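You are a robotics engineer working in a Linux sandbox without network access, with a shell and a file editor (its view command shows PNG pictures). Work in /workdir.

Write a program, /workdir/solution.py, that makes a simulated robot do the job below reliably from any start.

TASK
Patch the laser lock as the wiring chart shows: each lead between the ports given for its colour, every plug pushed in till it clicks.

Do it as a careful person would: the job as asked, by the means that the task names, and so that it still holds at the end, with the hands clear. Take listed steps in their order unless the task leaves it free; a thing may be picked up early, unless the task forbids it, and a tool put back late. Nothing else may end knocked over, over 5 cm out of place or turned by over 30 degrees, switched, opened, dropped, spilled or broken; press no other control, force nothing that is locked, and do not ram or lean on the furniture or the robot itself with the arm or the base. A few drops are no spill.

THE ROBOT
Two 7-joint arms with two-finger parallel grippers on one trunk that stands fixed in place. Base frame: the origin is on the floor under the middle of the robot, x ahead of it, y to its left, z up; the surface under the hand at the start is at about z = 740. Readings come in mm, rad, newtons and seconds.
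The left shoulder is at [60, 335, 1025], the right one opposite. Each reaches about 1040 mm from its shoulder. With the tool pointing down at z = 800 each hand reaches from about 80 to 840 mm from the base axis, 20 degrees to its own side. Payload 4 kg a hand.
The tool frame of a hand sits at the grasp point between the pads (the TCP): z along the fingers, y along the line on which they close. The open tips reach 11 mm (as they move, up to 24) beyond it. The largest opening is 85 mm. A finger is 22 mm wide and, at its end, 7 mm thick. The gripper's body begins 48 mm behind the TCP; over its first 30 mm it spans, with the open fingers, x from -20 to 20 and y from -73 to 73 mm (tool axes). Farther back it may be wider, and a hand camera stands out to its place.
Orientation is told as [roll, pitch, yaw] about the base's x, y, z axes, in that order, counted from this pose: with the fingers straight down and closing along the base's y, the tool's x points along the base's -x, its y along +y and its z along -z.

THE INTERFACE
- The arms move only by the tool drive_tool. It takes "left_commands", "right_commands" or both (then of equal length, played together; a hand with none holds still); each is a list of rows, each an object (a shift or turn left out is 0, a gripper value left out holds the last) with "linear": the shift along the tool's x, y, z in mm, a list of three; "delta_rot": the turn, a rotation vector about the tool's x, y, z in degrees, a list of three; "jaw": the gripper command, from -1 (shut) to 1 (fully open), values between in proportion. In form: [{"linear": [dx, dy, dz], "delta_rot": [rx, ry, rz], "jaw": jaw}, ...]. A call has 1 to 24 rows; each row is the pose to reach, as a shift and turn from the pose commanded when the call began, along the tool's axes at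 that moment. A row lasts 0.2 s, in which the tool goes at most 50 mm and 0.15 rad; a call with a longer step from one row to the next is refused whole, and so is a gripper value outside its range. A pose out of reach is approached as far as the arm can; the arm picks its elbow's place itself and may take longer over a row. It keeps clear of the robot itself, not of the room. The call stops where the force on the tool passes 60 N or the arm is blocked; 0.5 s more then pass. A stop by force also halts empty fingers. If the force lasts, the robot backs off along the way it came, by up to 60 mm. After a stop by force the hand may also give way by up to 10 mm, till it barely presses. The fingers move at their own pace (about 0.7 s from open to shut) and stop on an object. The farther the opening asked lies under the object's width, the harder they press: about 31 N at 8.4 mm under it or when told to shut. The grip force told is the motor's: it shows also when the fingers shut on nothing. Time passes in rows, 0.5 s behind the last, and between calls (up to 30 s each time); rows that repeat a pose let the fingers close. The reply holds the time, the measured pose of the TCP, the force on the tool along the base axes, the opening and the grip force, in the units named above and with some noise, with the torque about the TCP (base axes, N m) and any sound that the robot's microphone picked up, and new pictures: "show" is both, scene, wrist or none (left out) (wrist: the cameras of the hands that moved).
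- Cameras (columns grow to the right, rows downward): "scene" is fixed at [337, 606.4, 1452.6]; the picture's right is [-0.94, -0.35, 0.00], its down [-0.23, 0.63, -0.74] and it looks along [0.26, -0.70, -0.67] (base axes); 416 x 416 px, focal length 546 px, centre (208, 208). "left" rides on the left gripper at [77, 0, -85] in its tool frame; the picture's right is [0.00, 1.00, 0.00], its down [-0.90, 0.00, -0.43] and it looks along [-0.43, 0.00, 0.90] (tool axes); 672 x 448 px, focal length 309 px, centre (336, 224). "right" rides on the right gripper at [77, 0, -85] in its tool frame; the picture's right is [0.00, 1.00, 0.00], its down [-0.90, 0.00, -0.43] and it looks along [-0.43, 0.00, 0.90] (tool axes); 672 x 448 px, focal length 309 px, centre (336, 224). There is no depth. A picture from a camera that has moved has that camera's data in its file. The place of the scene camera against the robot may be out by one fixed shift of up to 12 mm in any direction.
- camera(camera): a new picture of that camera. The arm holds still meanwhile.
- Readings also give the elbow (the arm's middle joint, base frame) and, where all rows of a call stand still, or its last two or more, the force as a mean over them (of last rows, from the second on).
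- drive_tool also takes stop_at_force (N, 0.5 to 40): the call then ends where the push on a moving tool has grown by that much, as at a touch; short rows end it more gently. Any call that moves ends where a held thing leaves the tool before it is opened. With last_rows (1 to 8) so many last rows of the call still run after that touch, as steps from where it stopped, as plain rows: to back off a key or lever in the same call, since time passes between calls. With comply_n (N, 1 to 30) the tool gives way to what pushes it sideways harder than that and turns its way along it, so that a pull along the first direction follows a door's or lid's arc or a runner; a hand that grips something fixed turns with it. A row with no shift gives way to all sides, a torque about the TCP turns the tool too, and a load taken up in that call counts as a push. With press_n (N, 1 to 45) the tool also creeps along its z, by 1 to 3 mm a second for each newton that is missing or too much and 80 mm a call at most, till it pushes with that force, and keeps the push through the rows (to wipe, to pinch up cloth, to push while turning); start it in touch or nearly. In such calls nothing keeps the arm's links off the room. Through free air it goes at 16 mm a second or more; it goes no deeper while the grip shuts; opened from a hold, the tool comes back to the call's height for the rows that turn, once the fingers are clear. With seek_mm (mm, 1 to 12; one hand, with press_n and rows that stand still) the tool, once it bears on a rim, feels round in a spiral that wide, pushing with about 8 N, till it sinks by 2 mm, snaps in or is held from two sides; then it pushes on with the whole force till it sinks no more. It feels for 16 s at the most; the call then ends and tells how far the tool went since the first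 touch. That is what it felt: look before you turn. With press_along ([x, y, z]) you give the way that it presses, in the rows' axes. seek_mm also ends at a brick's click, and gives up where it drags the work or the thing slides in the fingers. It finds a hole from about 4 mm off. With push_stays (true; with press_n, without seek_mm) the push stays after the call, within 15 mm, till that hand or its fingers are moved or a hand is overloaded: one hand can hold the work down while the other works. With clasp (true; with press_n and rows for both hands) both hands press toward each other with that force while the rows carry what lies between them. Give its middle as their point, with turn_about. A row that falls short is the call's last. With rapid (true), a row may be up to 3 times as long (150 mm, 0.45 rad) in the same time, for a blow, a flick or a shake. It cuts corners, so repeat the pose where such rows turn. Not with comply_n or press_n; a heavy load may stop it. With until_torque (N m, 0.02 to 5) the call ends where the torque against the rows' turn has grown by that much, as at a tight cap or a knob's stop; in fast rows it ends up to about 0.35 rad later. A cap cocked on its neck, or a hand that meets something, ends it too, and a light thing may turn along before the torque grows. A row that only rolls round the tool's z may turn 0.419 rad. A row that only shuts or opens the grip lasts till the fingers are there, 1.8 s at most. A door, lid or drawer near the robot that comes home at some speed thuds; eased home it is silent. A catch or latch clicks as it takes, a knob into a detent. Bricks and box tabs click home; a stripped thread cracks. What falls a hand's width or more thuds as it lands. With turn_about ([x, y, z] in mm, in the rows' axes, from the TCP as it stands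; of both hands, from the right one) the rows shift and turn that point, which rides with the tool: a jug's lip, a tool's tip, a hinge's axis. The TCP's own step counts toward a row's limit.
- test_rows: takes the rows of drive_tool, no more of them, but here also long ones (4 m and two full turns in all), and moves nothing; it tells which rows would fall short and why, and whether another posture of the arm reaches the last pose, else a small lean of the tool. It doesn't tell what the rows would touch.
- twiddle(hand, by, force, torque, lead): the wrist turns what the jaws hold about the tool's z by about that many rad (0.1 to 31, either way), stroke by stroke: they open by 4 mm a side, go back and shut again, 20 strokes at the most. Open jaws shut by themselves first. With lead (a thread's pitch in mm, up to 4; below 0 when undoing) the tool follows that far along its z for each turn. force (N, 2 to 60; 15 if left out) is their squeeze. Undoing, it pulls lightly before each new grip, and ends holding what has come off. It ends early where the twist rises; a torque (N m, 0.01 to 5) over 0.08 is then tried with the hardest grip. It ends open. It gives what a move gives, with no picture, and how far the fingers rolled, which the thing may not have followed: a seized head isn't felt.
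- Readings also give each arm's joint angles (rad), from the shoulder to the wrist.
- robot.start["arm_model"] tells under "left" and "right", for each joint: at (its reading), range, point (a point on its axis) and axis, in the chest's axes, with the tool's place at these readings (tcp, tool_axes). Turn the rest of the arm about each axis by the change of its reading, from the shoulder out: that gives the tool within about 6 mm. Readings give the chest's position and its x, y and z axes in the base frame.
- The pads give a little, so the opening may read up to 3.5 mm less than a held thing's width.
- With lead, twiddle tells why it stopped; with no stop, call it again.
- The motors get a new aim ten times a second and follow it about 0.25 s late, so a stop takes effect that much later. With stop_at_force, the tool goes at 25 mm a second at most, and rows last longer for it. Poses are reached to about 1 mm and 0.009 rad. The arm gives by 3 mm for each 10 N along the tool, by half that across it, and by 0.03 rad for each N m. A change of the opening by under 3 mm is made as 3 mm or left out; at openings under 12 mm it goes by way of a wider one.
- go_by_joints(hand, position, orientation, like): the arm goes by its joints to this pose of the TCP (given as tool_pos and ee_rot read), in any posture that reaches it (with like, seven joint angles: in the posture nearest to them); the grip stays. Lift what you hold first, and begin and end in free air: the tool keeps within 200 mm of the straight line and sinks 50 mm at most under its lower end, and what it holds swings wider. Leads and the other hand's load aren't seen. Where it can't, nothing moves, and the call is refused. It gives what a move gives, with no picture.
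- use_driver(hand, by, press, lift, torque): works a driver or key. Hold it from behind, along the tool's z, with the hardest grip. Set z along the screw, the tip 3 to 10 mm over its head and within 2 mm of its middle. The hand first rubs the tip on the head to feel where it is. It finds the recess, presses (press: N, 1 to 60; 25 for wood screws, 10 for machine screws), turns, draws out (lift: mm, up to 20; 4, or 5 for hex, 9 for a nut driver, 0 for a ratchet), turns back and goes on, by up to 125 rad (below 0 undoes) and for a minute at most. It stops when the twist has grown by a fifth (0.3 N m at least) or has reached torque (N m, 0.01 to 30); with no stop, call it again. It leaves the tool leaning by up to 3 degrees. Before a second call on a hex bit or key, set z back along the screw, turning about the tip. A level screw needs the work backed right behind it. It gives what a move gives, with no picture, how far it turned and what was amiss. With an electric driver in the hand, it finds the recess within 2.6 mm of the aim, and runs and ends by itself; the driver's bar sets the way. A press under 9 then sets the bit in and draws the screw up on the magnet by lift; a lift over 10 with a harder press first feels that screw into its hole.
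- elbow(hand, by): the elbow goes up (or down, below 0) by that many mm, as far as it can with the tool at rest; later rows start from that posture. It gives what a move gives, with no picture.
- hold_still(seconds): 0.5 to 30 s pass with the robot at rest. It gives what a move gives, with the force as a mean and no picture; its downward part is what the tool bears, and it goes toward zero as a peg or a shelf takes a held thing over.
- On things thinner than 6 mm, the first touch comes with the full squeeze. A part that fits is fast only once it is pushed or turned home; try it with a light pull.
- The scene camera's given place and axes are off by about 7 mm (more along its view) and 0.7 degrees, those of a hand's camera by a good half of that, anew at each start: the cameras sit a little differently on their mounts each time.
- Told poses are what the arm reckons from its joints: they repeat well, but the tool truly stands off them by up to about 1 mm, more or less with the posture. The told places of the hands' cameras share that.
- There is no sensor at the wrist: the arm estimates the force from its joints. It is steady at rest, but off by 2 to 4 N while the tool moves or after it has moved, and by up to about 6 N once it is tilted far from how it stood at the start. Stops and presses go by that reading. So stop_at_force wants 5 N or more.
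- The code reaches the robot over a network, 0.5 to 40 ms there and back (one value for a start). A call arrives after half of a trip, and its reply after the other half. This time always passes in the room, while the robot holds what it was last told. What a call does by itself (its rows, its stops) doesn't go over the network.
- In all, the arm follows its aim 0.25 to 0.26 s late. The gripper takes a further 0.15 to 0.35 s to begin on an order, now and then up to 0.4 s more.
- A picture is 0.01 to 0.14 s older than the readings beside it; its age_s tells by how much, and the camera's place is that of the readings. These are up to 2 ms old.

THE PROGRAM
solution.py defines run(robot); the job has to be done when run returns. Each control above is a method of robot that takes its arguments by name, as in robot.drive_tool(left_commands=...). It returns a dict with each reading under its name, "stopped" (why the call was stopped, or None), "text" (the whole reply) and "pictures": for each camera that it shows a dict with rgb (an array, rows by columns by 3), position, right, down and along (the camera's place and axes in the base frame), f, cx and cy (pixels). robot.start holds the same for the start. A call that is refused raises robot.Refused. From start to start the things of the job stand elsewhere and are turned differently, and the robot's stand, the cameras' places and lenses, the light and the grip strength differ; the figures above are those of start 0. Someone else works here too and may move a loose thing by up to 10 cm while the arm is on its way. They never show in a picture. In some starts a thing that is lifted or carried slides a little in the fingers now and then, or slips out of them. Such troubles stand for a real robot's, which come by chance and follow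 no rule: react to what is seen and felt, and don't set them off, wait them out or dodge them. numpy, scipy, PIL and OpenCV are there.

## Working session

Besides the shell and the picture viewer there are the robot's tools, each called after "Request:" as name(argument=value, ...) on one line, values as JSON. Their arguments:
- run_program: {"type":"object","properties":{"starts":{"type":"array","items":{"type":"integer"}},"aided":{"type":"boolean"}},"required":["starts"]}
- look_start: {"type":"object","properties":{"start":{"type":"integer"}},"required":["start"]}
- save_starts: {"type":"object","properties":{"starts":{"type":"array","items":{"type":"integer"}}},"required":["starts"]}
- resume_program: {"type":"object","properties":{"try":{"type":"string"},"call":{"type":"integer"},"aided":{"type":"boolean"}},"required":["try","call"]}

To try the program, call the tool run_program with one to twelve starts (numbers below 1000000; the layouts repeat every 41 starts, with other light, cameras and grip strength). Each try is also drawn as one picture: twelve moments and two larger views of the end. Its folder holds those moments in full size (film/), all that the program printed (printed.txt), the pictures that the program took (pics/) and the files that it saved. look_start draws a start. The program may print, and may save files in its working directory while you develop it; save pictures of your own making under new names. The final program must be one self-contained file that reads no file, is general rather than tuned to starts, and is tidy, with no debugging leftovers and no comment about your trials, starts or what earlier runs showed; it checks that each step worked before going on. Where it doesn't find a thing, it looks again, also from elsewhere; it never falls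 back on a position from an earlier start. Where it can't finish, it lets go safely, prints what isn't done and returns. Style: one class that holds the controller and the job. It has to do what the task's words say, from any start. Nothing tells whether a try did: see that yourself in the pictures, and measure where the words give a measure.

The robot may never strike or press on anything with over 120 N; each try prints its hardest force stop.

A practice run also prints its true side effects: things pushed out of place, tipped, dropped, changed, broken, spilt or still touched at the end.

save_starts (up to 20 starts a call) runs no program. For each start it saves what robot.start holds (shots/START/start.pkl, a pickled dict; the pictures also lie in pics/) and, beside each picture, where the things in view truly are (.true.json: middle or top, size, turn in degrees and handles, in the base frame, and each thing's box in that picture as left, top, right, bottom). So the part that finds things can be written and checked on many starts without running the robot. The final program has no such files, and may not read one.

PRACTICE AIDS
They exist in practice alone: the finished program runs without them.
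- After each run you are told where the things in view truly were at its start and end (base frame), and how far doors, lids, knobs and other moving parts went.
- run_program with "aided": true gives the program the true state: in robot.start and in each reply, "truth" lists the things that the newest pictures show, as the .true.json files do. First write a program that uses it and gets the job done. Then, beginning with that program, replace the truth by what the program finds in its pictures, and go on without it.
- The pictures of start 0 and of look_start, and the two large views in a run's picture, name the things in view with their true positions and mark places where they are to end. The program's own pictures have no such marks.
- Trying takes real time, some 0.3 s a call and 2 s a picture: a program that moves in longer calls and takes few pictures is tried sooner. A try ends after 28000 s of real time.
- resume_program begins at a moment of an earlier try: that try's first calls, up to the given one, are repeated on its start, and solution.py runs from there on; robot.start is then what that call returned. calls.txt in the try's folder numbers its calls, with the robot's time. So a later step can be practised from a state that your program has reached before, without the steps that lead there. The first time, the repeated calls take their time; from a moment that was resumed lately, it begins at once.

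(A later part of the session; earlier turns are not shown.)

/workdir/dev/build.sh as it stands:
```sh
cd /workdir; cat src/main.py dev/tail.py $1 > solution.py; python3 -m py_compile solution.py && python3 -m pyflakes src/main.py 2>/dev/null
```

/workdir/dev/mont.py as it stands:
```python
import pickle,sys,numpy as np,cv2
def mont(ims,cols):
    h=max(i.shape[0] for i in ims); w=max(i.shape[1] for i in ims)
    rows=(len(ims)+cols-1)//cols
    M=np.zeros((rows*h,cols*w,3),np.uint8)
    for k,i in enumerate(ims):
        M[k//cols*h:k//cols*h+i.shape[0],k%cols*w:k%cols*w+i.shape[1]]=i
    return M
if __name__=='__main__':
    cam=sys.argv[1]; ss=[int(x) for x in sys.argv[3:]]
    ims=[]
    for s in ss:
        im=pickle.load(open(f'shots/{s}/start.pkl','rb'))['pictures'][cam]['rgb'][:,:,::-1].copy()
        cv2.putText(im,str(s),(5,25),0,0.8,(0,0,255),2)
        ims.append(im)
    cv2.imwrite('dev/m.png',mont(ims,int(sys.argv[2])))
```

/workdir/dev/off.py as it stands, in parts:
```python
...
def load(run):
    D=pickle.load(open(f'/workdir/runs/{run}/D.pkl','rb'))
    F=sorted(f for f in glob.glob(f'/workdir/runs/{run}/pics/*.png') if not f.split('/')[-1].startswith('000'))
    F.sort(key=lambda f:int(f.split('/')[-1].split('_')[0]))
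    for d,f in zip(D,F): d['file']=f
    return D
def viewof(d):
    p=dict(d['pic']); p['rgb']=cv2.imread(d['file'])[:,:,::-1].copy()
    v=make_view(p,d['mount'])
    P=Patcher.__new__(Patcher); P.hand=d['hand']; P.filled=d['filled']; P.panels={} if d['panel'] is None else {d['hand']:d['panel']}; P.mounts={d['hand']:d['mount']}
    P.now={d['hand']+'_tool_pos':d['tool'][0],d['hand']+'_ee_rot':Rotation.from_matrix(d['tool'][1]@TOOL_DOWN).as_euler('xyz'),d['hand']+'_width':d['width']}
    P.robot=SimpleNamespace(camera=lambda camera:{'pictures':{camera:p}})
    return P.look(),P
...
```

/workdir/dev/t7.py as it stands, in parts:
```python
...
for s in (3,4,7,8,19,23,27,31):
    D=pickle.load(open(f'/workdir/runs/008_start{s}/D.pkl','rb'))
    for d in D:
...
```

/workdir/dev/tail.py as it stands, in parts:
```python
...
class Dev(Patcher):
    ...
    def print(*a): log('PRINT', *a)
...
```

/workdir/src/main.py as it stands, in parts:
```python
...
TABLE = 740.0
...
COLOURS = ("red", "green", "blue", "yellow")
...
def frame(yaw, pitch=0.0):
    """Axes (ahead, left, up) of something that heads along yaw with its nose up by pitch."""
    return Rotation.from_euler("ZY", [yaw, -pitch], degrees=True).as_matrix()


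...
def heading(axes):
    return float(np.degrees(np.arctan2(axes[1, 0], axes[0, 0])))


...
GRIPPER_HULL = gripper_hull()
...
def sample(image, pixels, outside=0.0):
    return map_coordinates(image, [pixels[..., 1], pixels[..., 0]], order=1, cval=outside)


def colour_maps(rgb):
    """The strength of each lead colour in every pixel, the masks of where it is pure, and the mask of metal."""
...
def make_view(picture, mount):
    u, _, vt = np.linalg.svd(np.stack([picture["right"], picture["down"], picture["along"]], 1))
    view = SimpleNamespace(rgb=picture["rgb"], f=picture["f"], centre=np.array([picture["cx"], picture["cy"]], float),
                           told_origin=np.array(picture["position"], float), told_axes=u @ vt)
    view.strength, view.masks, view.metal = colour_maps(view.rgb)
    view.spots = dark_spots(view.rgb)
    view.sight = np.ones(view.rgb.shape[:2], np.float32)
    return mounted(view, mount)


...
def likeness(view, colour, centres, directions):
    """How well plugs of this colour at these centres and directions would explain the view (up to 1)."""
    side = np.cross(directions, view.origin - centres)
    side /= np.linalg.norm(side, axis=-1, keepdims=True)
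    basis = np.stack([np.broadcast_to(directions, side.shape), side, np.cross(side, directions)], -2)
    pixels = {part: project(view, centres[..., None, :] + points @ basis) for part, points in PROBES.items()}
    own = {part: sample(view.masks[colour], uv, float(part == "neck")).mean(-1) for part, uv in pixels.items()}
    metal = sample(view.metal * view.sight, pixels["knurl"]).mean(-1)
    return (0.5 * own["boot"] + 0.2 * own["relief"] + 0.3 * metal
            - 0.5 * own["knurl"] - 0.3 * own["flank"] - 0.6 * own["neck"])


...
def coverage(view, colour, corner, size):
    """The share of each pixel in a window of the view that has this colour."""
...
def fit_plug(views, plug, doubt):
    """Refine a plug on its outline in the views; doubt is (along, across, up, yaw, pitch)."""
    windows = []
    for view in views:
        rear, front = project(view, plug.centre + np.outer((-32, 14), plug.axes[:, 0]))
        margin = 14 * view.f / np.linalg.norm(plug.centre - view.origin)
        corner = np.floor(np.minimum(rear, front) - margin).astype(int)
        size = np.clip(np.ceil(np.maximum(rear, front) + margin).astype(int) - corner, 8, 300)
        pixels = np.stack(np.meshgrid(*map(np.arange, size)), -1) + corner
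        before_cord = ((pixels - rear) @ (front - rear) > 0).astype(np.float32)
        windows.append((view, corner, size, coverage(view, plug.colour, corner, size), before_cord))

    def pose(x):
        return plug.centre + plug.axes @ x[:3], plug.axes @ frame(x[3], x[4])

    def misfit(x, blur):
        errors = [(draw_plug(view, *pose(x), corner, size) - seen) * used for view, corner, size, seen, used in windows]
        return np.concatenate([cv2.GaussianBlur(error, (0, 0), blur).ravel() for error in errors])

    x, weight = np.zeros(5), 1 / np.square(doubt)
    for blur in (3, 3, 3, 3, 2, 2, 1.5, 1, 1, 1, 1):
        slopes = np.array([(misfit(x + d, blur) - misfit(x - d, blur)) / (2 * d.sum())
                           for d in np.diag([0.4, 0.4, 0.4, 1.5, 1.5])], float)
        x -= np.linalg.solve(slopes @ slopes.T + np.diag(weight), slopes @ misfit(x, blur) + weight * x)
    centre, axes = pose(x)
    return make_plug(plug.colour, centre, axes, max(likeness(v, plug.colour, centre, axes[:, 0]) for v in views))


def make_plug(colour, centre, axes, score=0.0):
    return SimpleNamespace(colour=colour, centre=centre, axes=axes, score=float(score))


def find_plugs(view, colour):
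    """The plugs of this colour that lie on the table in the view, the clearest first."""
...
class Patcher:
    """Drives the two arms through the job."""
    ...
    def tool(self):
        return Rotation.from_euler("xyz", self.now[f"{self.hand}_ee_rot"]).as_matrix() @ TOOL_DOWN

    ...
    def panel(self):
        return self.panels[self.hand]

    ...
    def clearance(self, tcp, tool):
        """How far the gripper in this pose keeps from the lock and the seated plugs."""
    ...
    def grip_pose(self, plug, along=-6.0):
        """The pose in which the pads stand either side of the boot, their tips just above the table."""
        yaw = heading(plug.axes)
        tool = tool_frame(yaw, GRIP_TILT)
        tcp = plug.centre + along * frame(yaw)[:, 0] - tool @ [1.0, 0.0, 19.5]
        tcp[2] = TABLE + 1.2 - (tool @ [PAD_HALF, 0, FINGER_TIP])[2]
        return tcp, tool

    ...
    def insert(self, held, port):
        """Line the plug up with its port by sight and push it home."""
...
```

View /workdir/runs/010_start1/film.png

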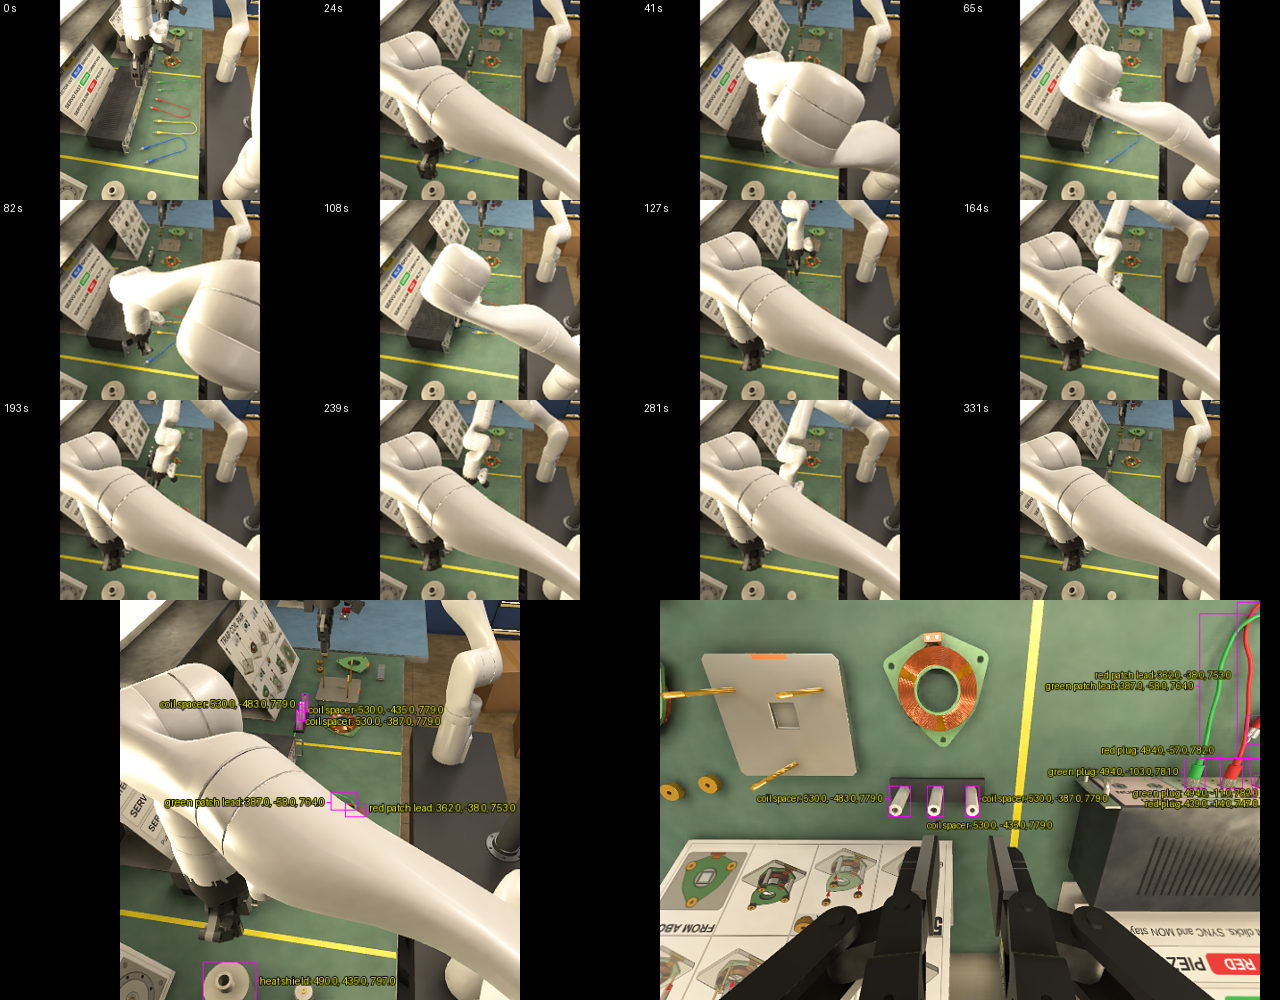

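```bash
cd /workdir/dev; cat > s1.py <<'E'
import sys
from off import *
D=load(sys.argv[1]); calls=[int(a) for a in sys.argv[2:]]
ims=[cv2.imread(d['file'])[::-1,::-1] for d in D if d['call'] in calls]
while len(ims)%2: ims.append(ims[0]*0)
cv2.imwrite('/tmp/a.png',np.vstack([np.hstack(ims[i:i+2]) for i in range(0,len(ims),2)]))
E
python3 s1.py 010_start1 27 139 191 194 197 168
```

```text
(no output)
```

View /tmp/a.png

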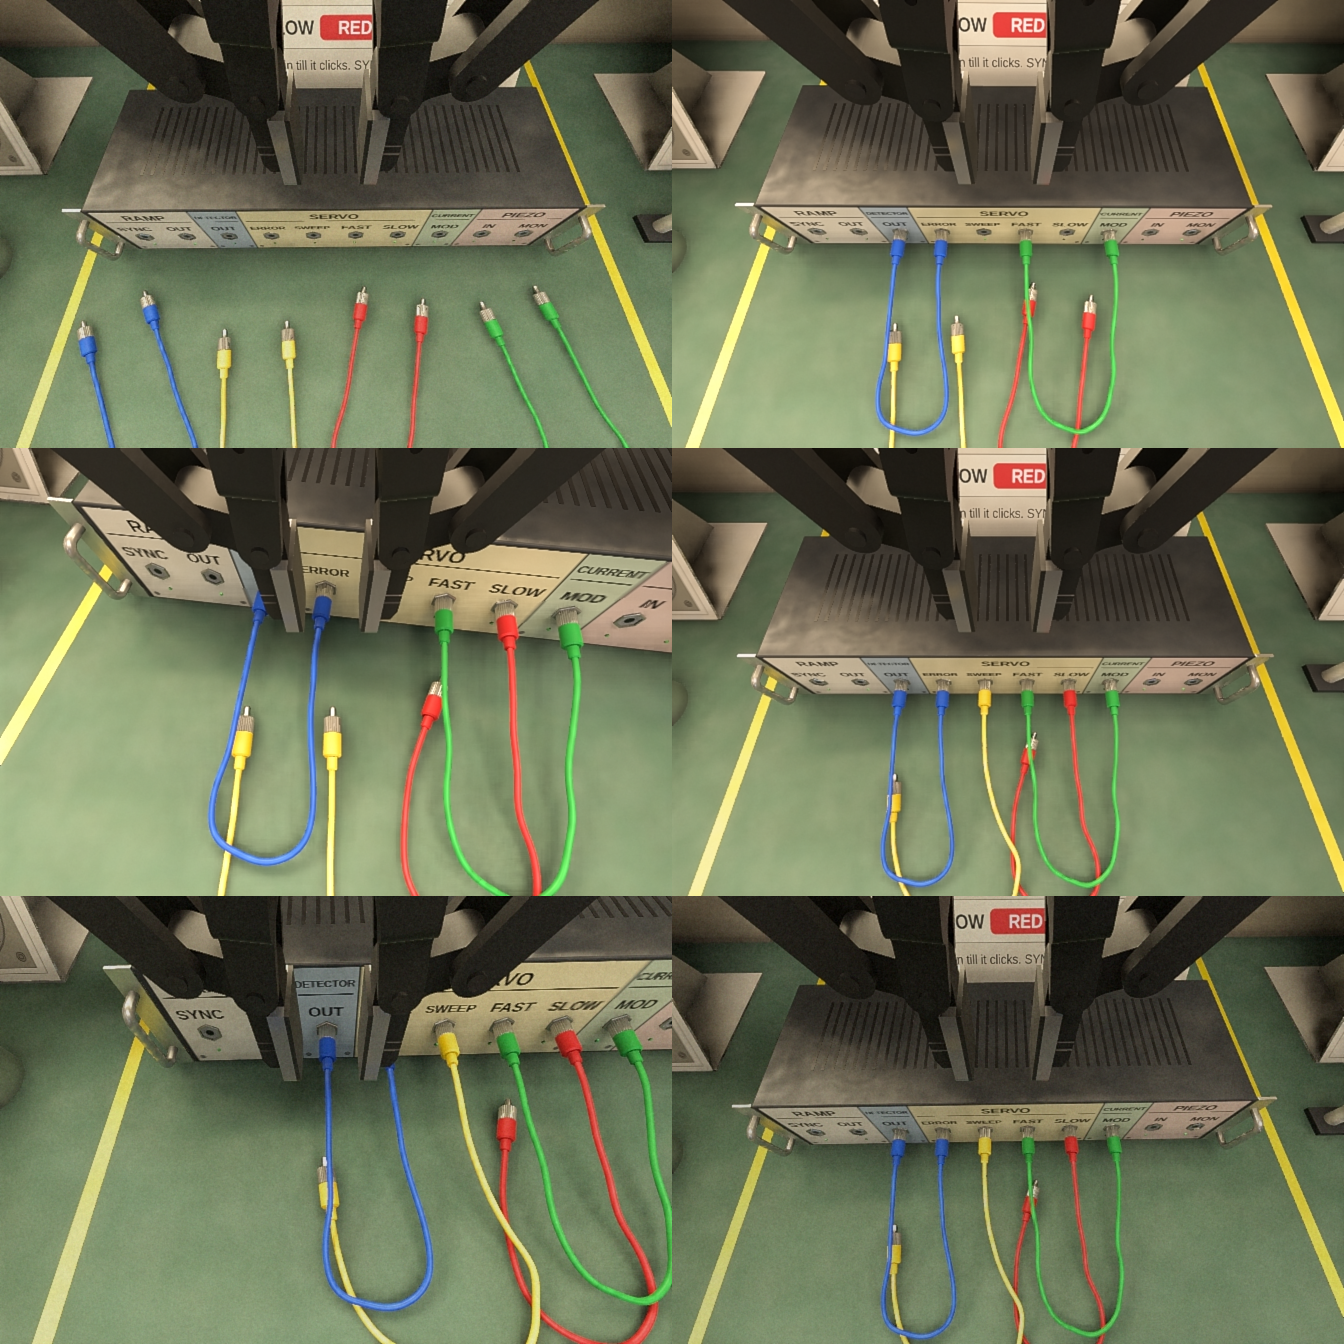

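```bash
cd /workdir/dev; cat > s2.py <<'E'
import sys
from off import *
ims=[]
for s in sys.argv[1:]:
    D=pickle.load(open(f'/workdir/runs/008_start{s}/D.pkl','rb'))
    d=[d for d in D if d['tag']=='survey']
    print(s,len(d), [x['tag'] for x in D])
    im=d[0]['pic']['rgb'][::-1,::-1,::-1].copy(); cv2.putText(im,s,(10,30),0,1,(255,255,255),2); ims.append(im)
while len(ims)%2: ims.append(ims[0]*0)
cv2.imwrite('/tmp/a.png',np.vstack([np.hstack(ims[i:i+2]) for i in range(0,len(ims),2)]))
E
python3 s2.py 4 8 30 31 7 12 16 23 2>&1 | cut -c1-200
```

```text
4 2 ['find', 'cal', 'cal', 'cal', 'cal', 'survey', 'top', 'top', 'pre', 'chart', 'cal', 'cal', 'cal', 'cal', 'survey', 'top', 'pre', 'top', 'pre']
8 2 ['find', 'cal', 'cal', 'cal', 'cal', 'survey', 'top', 'pre', 'top', 'pre', 'chart', 'cal', 'cal', 'cal', 'cal', 'survey', 'top', 'pre', 'top']
30 2 ['find', 'cal', 'cal', 'cal', 'cal', 'survey', 'top', 'pre', 'top', 'pre', 'chart', 'cal', 'cal', 'cal', 'cal', 'survey', 'top', 'pre', 'top']
31 2 ['find', 'cal', 'cal', 'cal', 'cal', 'survey', 'top', 'pre', 'top', 'pre', 'chart', 'cal', 'cal', 'cal', 'cal', 'survey', 'top', 'pre', 'top', 'pre']
7 2 ['find', 'cal', 'cal', 'cal', 'cal', 'survey', 'top', 'pre', 'top', 'pre', 'chart', 'cal', 'cal', 'cal', 'cal', 'survey', 'top', 'pre', 'top', 'pre']
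12 2 ['find', 'cal', 'cal', 'cal', 'cal', 'survey', 'top', 'pre', 'top', 'pre', 'chart', 'cal', 'cal', 'cal', 'cal', 'survey', 'top', 'pre', 'top', 'pre']
16 2 ['find', 'cal', 'cal', 'cal', 'cal', 'survey', 'top', 'pre', 'top', 'pre', 'chart', 'cal', 'cal', 'cal', 'cal', 'survey', 'top', 'pre', 'top', 'pre']
23 2 ['find', 'cal', 'cal', 'cal', 'cal', 'survey', 'top', 'pre', 'top', 'pre', 'chart', 'cal', 'cal', 'cal', 'cal', 'survey', 'top', 'pre', 'top', 'pre']
```

View /tmp/a.png

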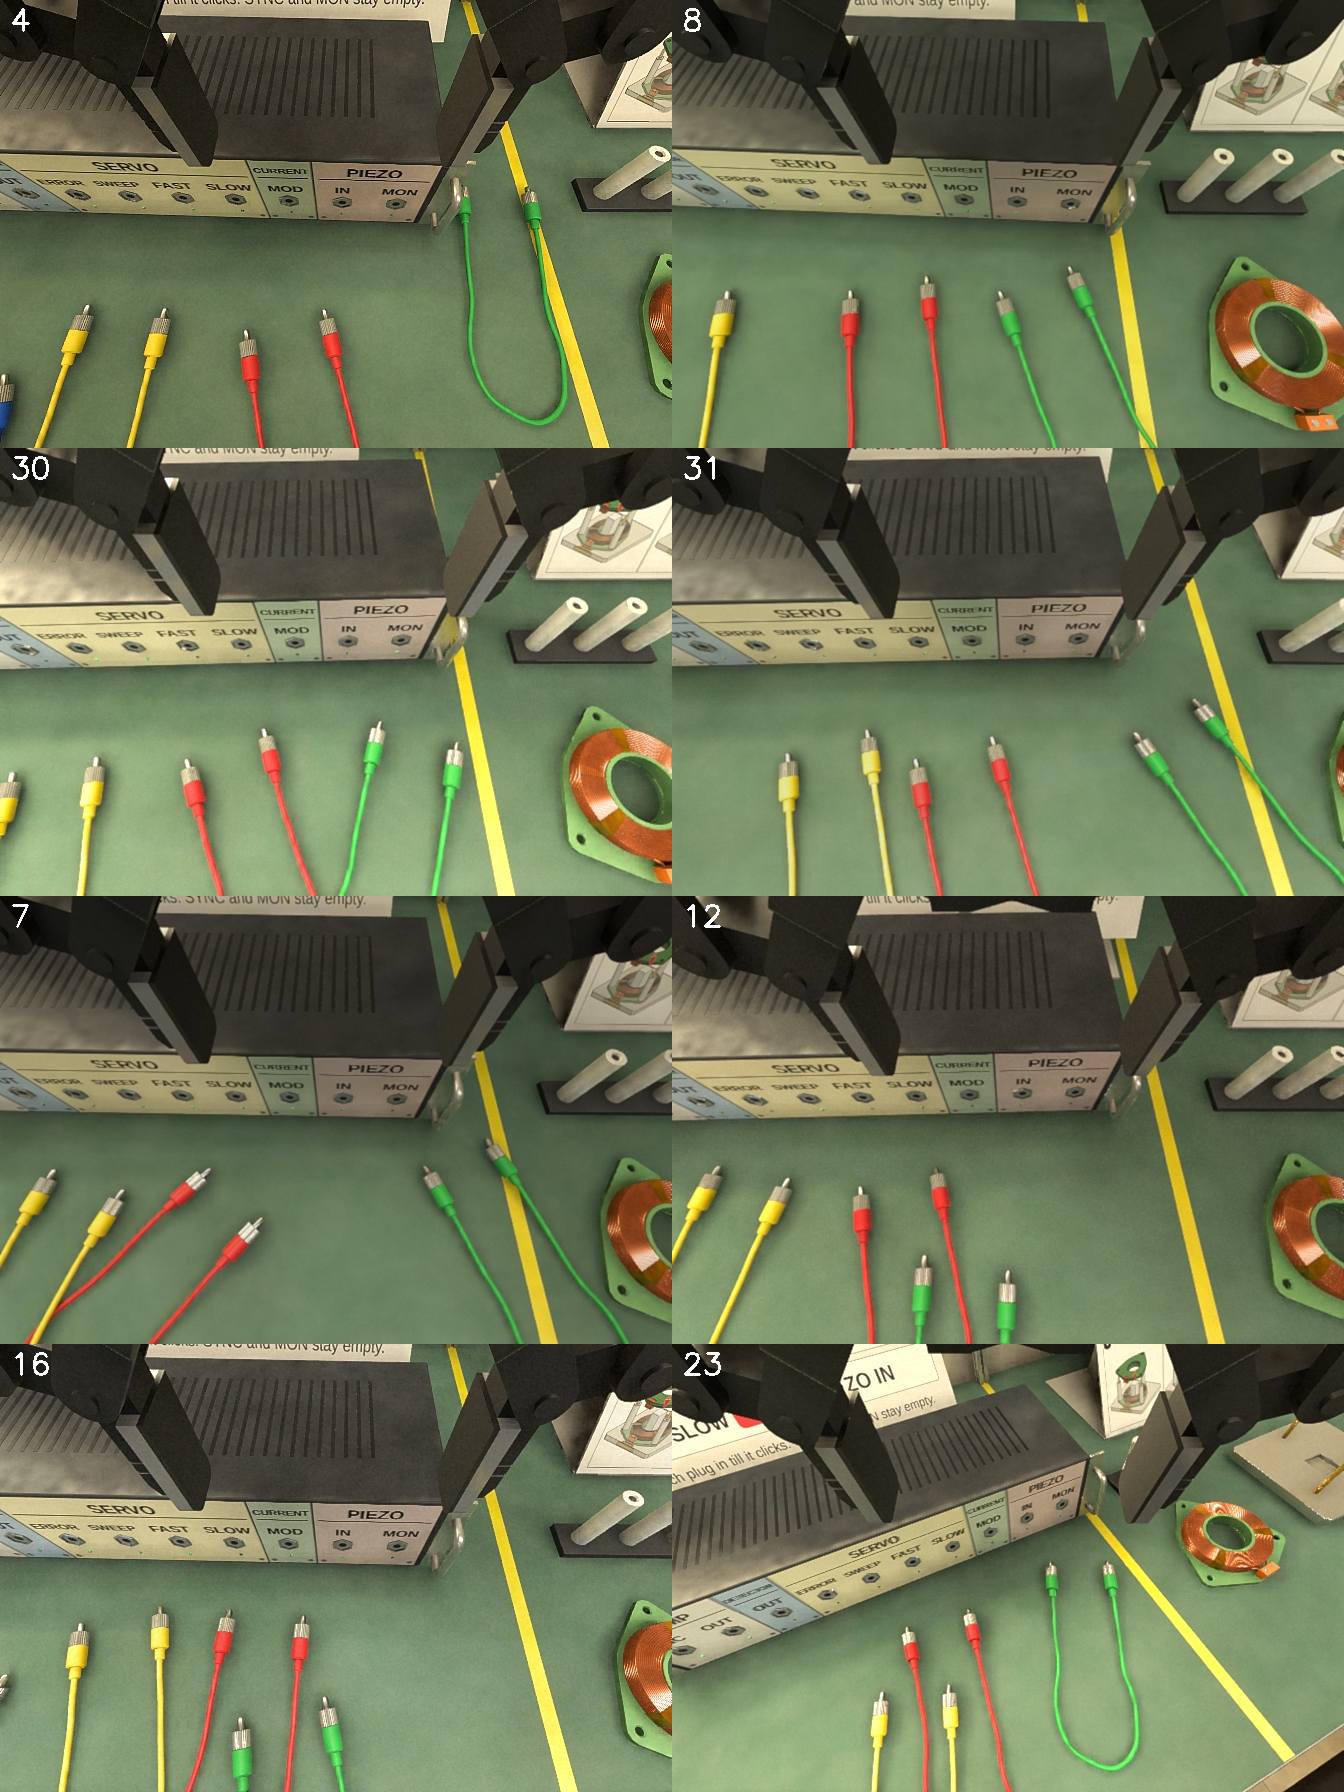

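```bash
cd /workdir; ls shots | tr '\n' ' '; cat > dev/nb.py <<'E'
import json,glob,numpy as np,collections
from scipy.spatial.transform import Rotation
R=collections.defaultdict(list)
for s in sorted(glob.glob('/workdir/shots/*')):
    T={}
    for f in glob.glob(s+'/**/*.true.json',recursive=True):
        J=json.load(open(f)); J=J if isinstance(J,list) else J.get('things',J)
        for t in J: T[(t['name'],tuple(t.get('centre',t.get('top',[0]))))]=t
    ch=[t for t in T.values() if 'chassis' in t['name']]
    if not ch: continue
    c=np.array(ch[0]['centre'],float); a=np.radians(ch[0]['yaw']+90); M=np.array([[np.cos(a),-np.sin(a)],[np.sin(a),np.cos(a)]])
    for t in T.values():
        if 'centre' not in t: continue
        l=(np.array(t['centre'][:2])-c[:2])@M+[66,0]
        R[t['name']].append([*l,t['centre'][2],*t['size']])
np.set_printoptions(suppress=True,precision=0,linewidth=200)
for k,v in R.items():
    v=np.array(v); print(k,len(v),v.min(0),v.max(0))
E
python3 dev/nb.py
```

```text
0 1 10 11 12 13 14 15 16 17 18 19 2 20 21 22 23 24 25 26 27 28 29 3 30 31 32 33 34 35 36 37 38 39 4 5 6 7 8 9 Traceback (most recent call last):
  File "/workdir/dev/nb.py", line 15, in <module>
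    R[t['name']].append([*l,t['centre'][2],*t['size']])
                                            ~^^^^^^^^
KeyError: 'size'
```

```bash
cd /workdir; f=$(ls shots/30/pics/*left*.true.json shots/30/*left*.true.json 2>/dev/null | head -1); head -c 700 $f; echo; sed -i "s/\*t\['size'\]/*t.get('size',t.get('size_mm',t.get('extent',[0,0,0])))/" dev/nb.py; python3 dev/nb.py
```

```text
{"time_s": 0.0, "things": [{"name": "yellow patch lead", "centre": [335.0, 117.0, 743.0], "corners": [[264.0, 125.0, 742.0], [279.0, 77.0, 742.0], [427.0, 101.0, 746.0], [415.0, 165.0, 746.0]], "top_z": 747.0, "box": [89, 0, 174, 88]}, {"name": "yellow plug", "centre": [437.0, 169.0, 746.0], "size": [13.0, 13.0, 48.0], "yaw": -79.0, "tilt": 90, "foot_top_z": [740.0, 753.0], "box": [171, 78, 189, 115]}, {"name": "yellow plug", "centre": [449.0, 105.0, 746.0], "size": [13.0, 13.0, 48.0], "yaw": -79.0, "tilt": 90, "foot_top_z": [740.0, 753.0], "box": [125, 88, 145, 124]}, {"name": "blue patch lead", "centre": [469.0, 379.0, 743.0], "corners": [[403.0, 396.0, 742.0], [414.0, 340.0, 742.0], [562.
yellow patch lead 31 [-247.  -36.  743.    0.    0.    0.] [-183.  140.  745.    0.    0.    0.]
yellow plug 62 [-176.  -43.  746.   13.   13.   48.] [-67. 138. 747.  13.  13.  48.]
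blue patch lead 31 [-311.   84.  741.    0.    0.    0.] [-80. 324. 744.   0.   0.   0.]
blue plug 62 [-202.   99.  746.   13.   13.   48.] [ 34. 374. 747.  13.  13.  48.]
green patch lead 31 [-278. -343.  743.    0.    0.    0.] [-155.  -98.  744.    0.    0.    0.]
green plug 62 [-193. -324.  746.   13.   13.   48.] [-42. -59. 747.  13.  13.  48.]
red patch lead 31 [-231. -141.  743.    0.    0.    0.] [-179.   22.  744.    0.    0.    0.]
red plug 62 [-138. -165.  746.   13.   13.   48.] [-68.  13. 747.  13.  13.  48.]
lock chassis 31 [ 66.   0. 790. 504. 185. 100.] [ 66.   0. 790. 504. 185. 100.]
heat shield 21 [-31. 392. 797.  76.  76. 115.] [  1. 478. 797.  76.  76. 115.]
wiring chart 5 [ 266. -169.  898.  420.  178.  315.] [281.  84. 898. 420. 178. 315.]
steel nozzle 20 [-156.  367.  762.   35.   35.   44.] [-125.  457.  762.   35.   35.   44.]
coil spacer 36 [   5. -469.  779.   16.   15.   62.] [  35. -325.  779.   16.   15.   62.]
trap coil 6 [-125. -459.  749.  127.  134.   18.] [-100. -367.  749.  127.  134.   18.]
nozzle gasket 3 [-178.  448.  759.   27.   27.    2.] [-165.  509.  759.   27.   27.    2.]
gasket peg 1 [-158.  447.  751.   48.   48.   22.] [-158.  447.  751.   48.   48.   22.]
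spacer stand 1 [  27. -442.  751.  136.   36.   22.] [  27. -442.  751.  136.   36.   22.]
```

```bash
cd /workdir; cat > dev/nb2.py <<'E'
import json,glob,sys
sys.path.insert(0,'src')
from main import *
np.set_printoptions(suppress=True,precision=0,linewidth=200)
for s in range(40):
    T={}
    for f in glob.glob(f'/workdir/shots/{s}/**/*.true.json',recursive=True):
        for t in json.load(open(f))['things']: T[(t['name'],tuple(t.get('centre',[0])))]=t
    ch=[t for t in T.values() if 'chassis' in t['name']]
    if not ch: print(s,'no chassis'); continue
    P=Patcher.__new__(Patcher); P.hand='left'; P.filled=set(); yaw=ch[0]['yaw']+90; yaw=(yaw+90)%180-90
    P.panels={'left':np.r_[np.array(ch[0]['centre'][:2])-66*frame(yaw)[:2,0],782,yaw]}
    for t in T.values():
        if not t['name'].endswith('plug'): continue
        y=(t['yaw']+180)%180-90
        p=make_plug('red',np.array(t['centre'],float),frame(y)); tcp,tool=P.grip_pose(p); H=tcp+GRIPPER_HULL@tool.T
        c=P.clearance(tcp,tool); out=[]
        for o in T.values():
            if o['name'] in('heat shield','steel nozzle','coil spacer','trap coil','gasket peg'):
                top=o['centre'][2]+o['size'][2]/2; h=H[H[:,2]<top+3]
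                d=np.linalg.norm(h[:,:2]-o['centre'][:2],axis=1).min()-o['size'][0]/2
                if d<25: out.append((o['name'],round(d)))
        if c<10 or out: print(s,t['name'],p.centre-P.panel[:3],y,round(c),out)
E
python3 dev/nb2.py | grep -v 'no chassis'
```

```text
30 blue plug [ 11. 374. -36.] 11.0 49 [('heat shield', 3)]
30 blue plug [ 23. 309. -36.] 11.0 0 []
```

```bash
cd /workdir; cp src/main.py src/v3.py; python3 - <<'E'
import re
s=open('src/main.py').read()
def rep(a,b):
    global s
    assert s.count(a)==1,(s.count(a),a)
    s=s.replace(a,b)
def between(a,b,new):
    global s
    i=s.index(a); j=s.index(b,i)
    s=s[:i]+new+s[j:]
rep('''    view.strength, view.masks, view.metal = colour_maps(view.rgb)
''','''    view.strength, masks, view.metal = colour_maps(view.rgb)
    # Where a cord of another colour lies across a plug, the plug is taken to go on under it.
    bridge = cv2.getStructuringElement(cv2.MORPH_ELLIPSE, (int(9 * view.f / max(view.told_origin[2] - TABLE, 100)) | 1,) * 2)
    view.foreign = {c: cv2.dilate(np.maximum.reduce([masks[k] for k in COLOURS if k != c]), np.ones((3, 3))) for c in COLOURS}
    view.masks = {c: np.maximum(masks[c], view.foreign[c] * cv2.morphologyEx(masks[c], cv2.MORPH_CLOSE, bridge))
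                  for c in COLOURS}
''')
rep('''    metal = sample(view.metal * view.sight, pixels["knurl"]).mean(-1)
''','''    metal = sample(np.maximum(view.metal, 0.5 * view.foreign[colour]) * view.sight, pixels["knurl"]).mean(-1)
''')
rep('''        before_cord = ((pixels - rear) @ (front - rear) > 0).astype(np.float32)
        windows.append((view, corner, size, coverage(view, plug.colour, corner, size), before_cord))
''','''        used = ((pixels - rear) @ (front - rear) > 0) * (1 - sample(view.foreign[plug.colour], pixels))
        windows.append((view, corner, size, coverage(view, plug.colour, corner, size), used.astype(np.float32)))
''')
open('src/main.py','w').write(s)
E
cat > dev/t7.py <<'E'
import sys
from off import *
for run in sys.argv[1:]:
  for d in load(run):
    if d['tag'] not in('survey','sight_plug') or d['call']>205: continue
    v,P=viewof(d); out=[]
    T=[t for t in d['truth'] if t['name'].endswith(' plug') and t['centre'][2]<770]
    used=set()
    for c in COLOURS:
        for p in find_plugs(v,c):
            TT=[t for t in T if t['name']==c+' plug']
            t=min(TT,key=lambda t:np.linalg.norm(p.centre-t['centre'])) if TT else None
            e=np.linalg.norm((p.centre-t['centre'])[:2]) if t else 999
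            if e>10: out.append(f'FALSE {c} {p.centre} {heading(p.axes):.0f} {p.score:.2f}')
            else:
                used.add(id(t))
                if p.score<.95 or e>3: out.append(f"{c} {(p.centre-t['centre'])} dyaw {(heading(p.axes)-t['yaw'])%180-90:.0f} {p.score:.2f}")
    out+=[f"MISS {t['name']} {t['centre']}" for t in T if id(t) not in used and d['tag']=='survey']
    print(d['call'],d['tag'],out)
E
cd dev; python3 t7.py 010_start1
```

```text
27 survey []
29 sight_plug ['FALSE yellow [355.6 448.  746. ] -113 0.70']
54 survey []
56 sight_plug []
80 survey []
83 sight_plug []
111 survey ['red [-3.  -0.7  0.5] dyaw -1 1.00', 'red [-2.7 -0.4  0.5] dyaw -0 0.74']
113 sight_plug ['FALSE yellow [ 419.1 -470.3  746.8] -143 0.67']
139 survey ['red [-2.8 -0.1  0.5] dyaw 0 0.76']
141 sight_plug []
166 survey ['red [-2.6 -1.  -0.5] dyaw 0 0.81']
168 sight_plug ['red [-2.6 -0.7 -0.5] dyaw 0 0.94']
191 survey ['red [-2.3 -1.  -0.5] dyaw 0 0.78', 'yellow [-1.9 -2.2 -0.5] dyaw -1 0.79']
194 sight_plug ['yellow [-0.9  0.9 -0.4] dyaw 1 0.81']
197 survey ['red [-1.4  1.3 -0.5] dyaw 0 0.78', 'yellow [-1.3  0.6 -0.5] dyaw 1 0.78']
199 sight_plug ['yellow [-0.7  0.9 -0.4] dyaw 1 0.77']
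202 survey ['red [-1.   1.3 -0.5] dyaw 0 0.77', 'yellow [-1.   0.5 -0.5] dyaw -1 0.77']
204 sight_plug ['yellow [-0.8  0.6 -0.4] dyaw 1 0.72']
```

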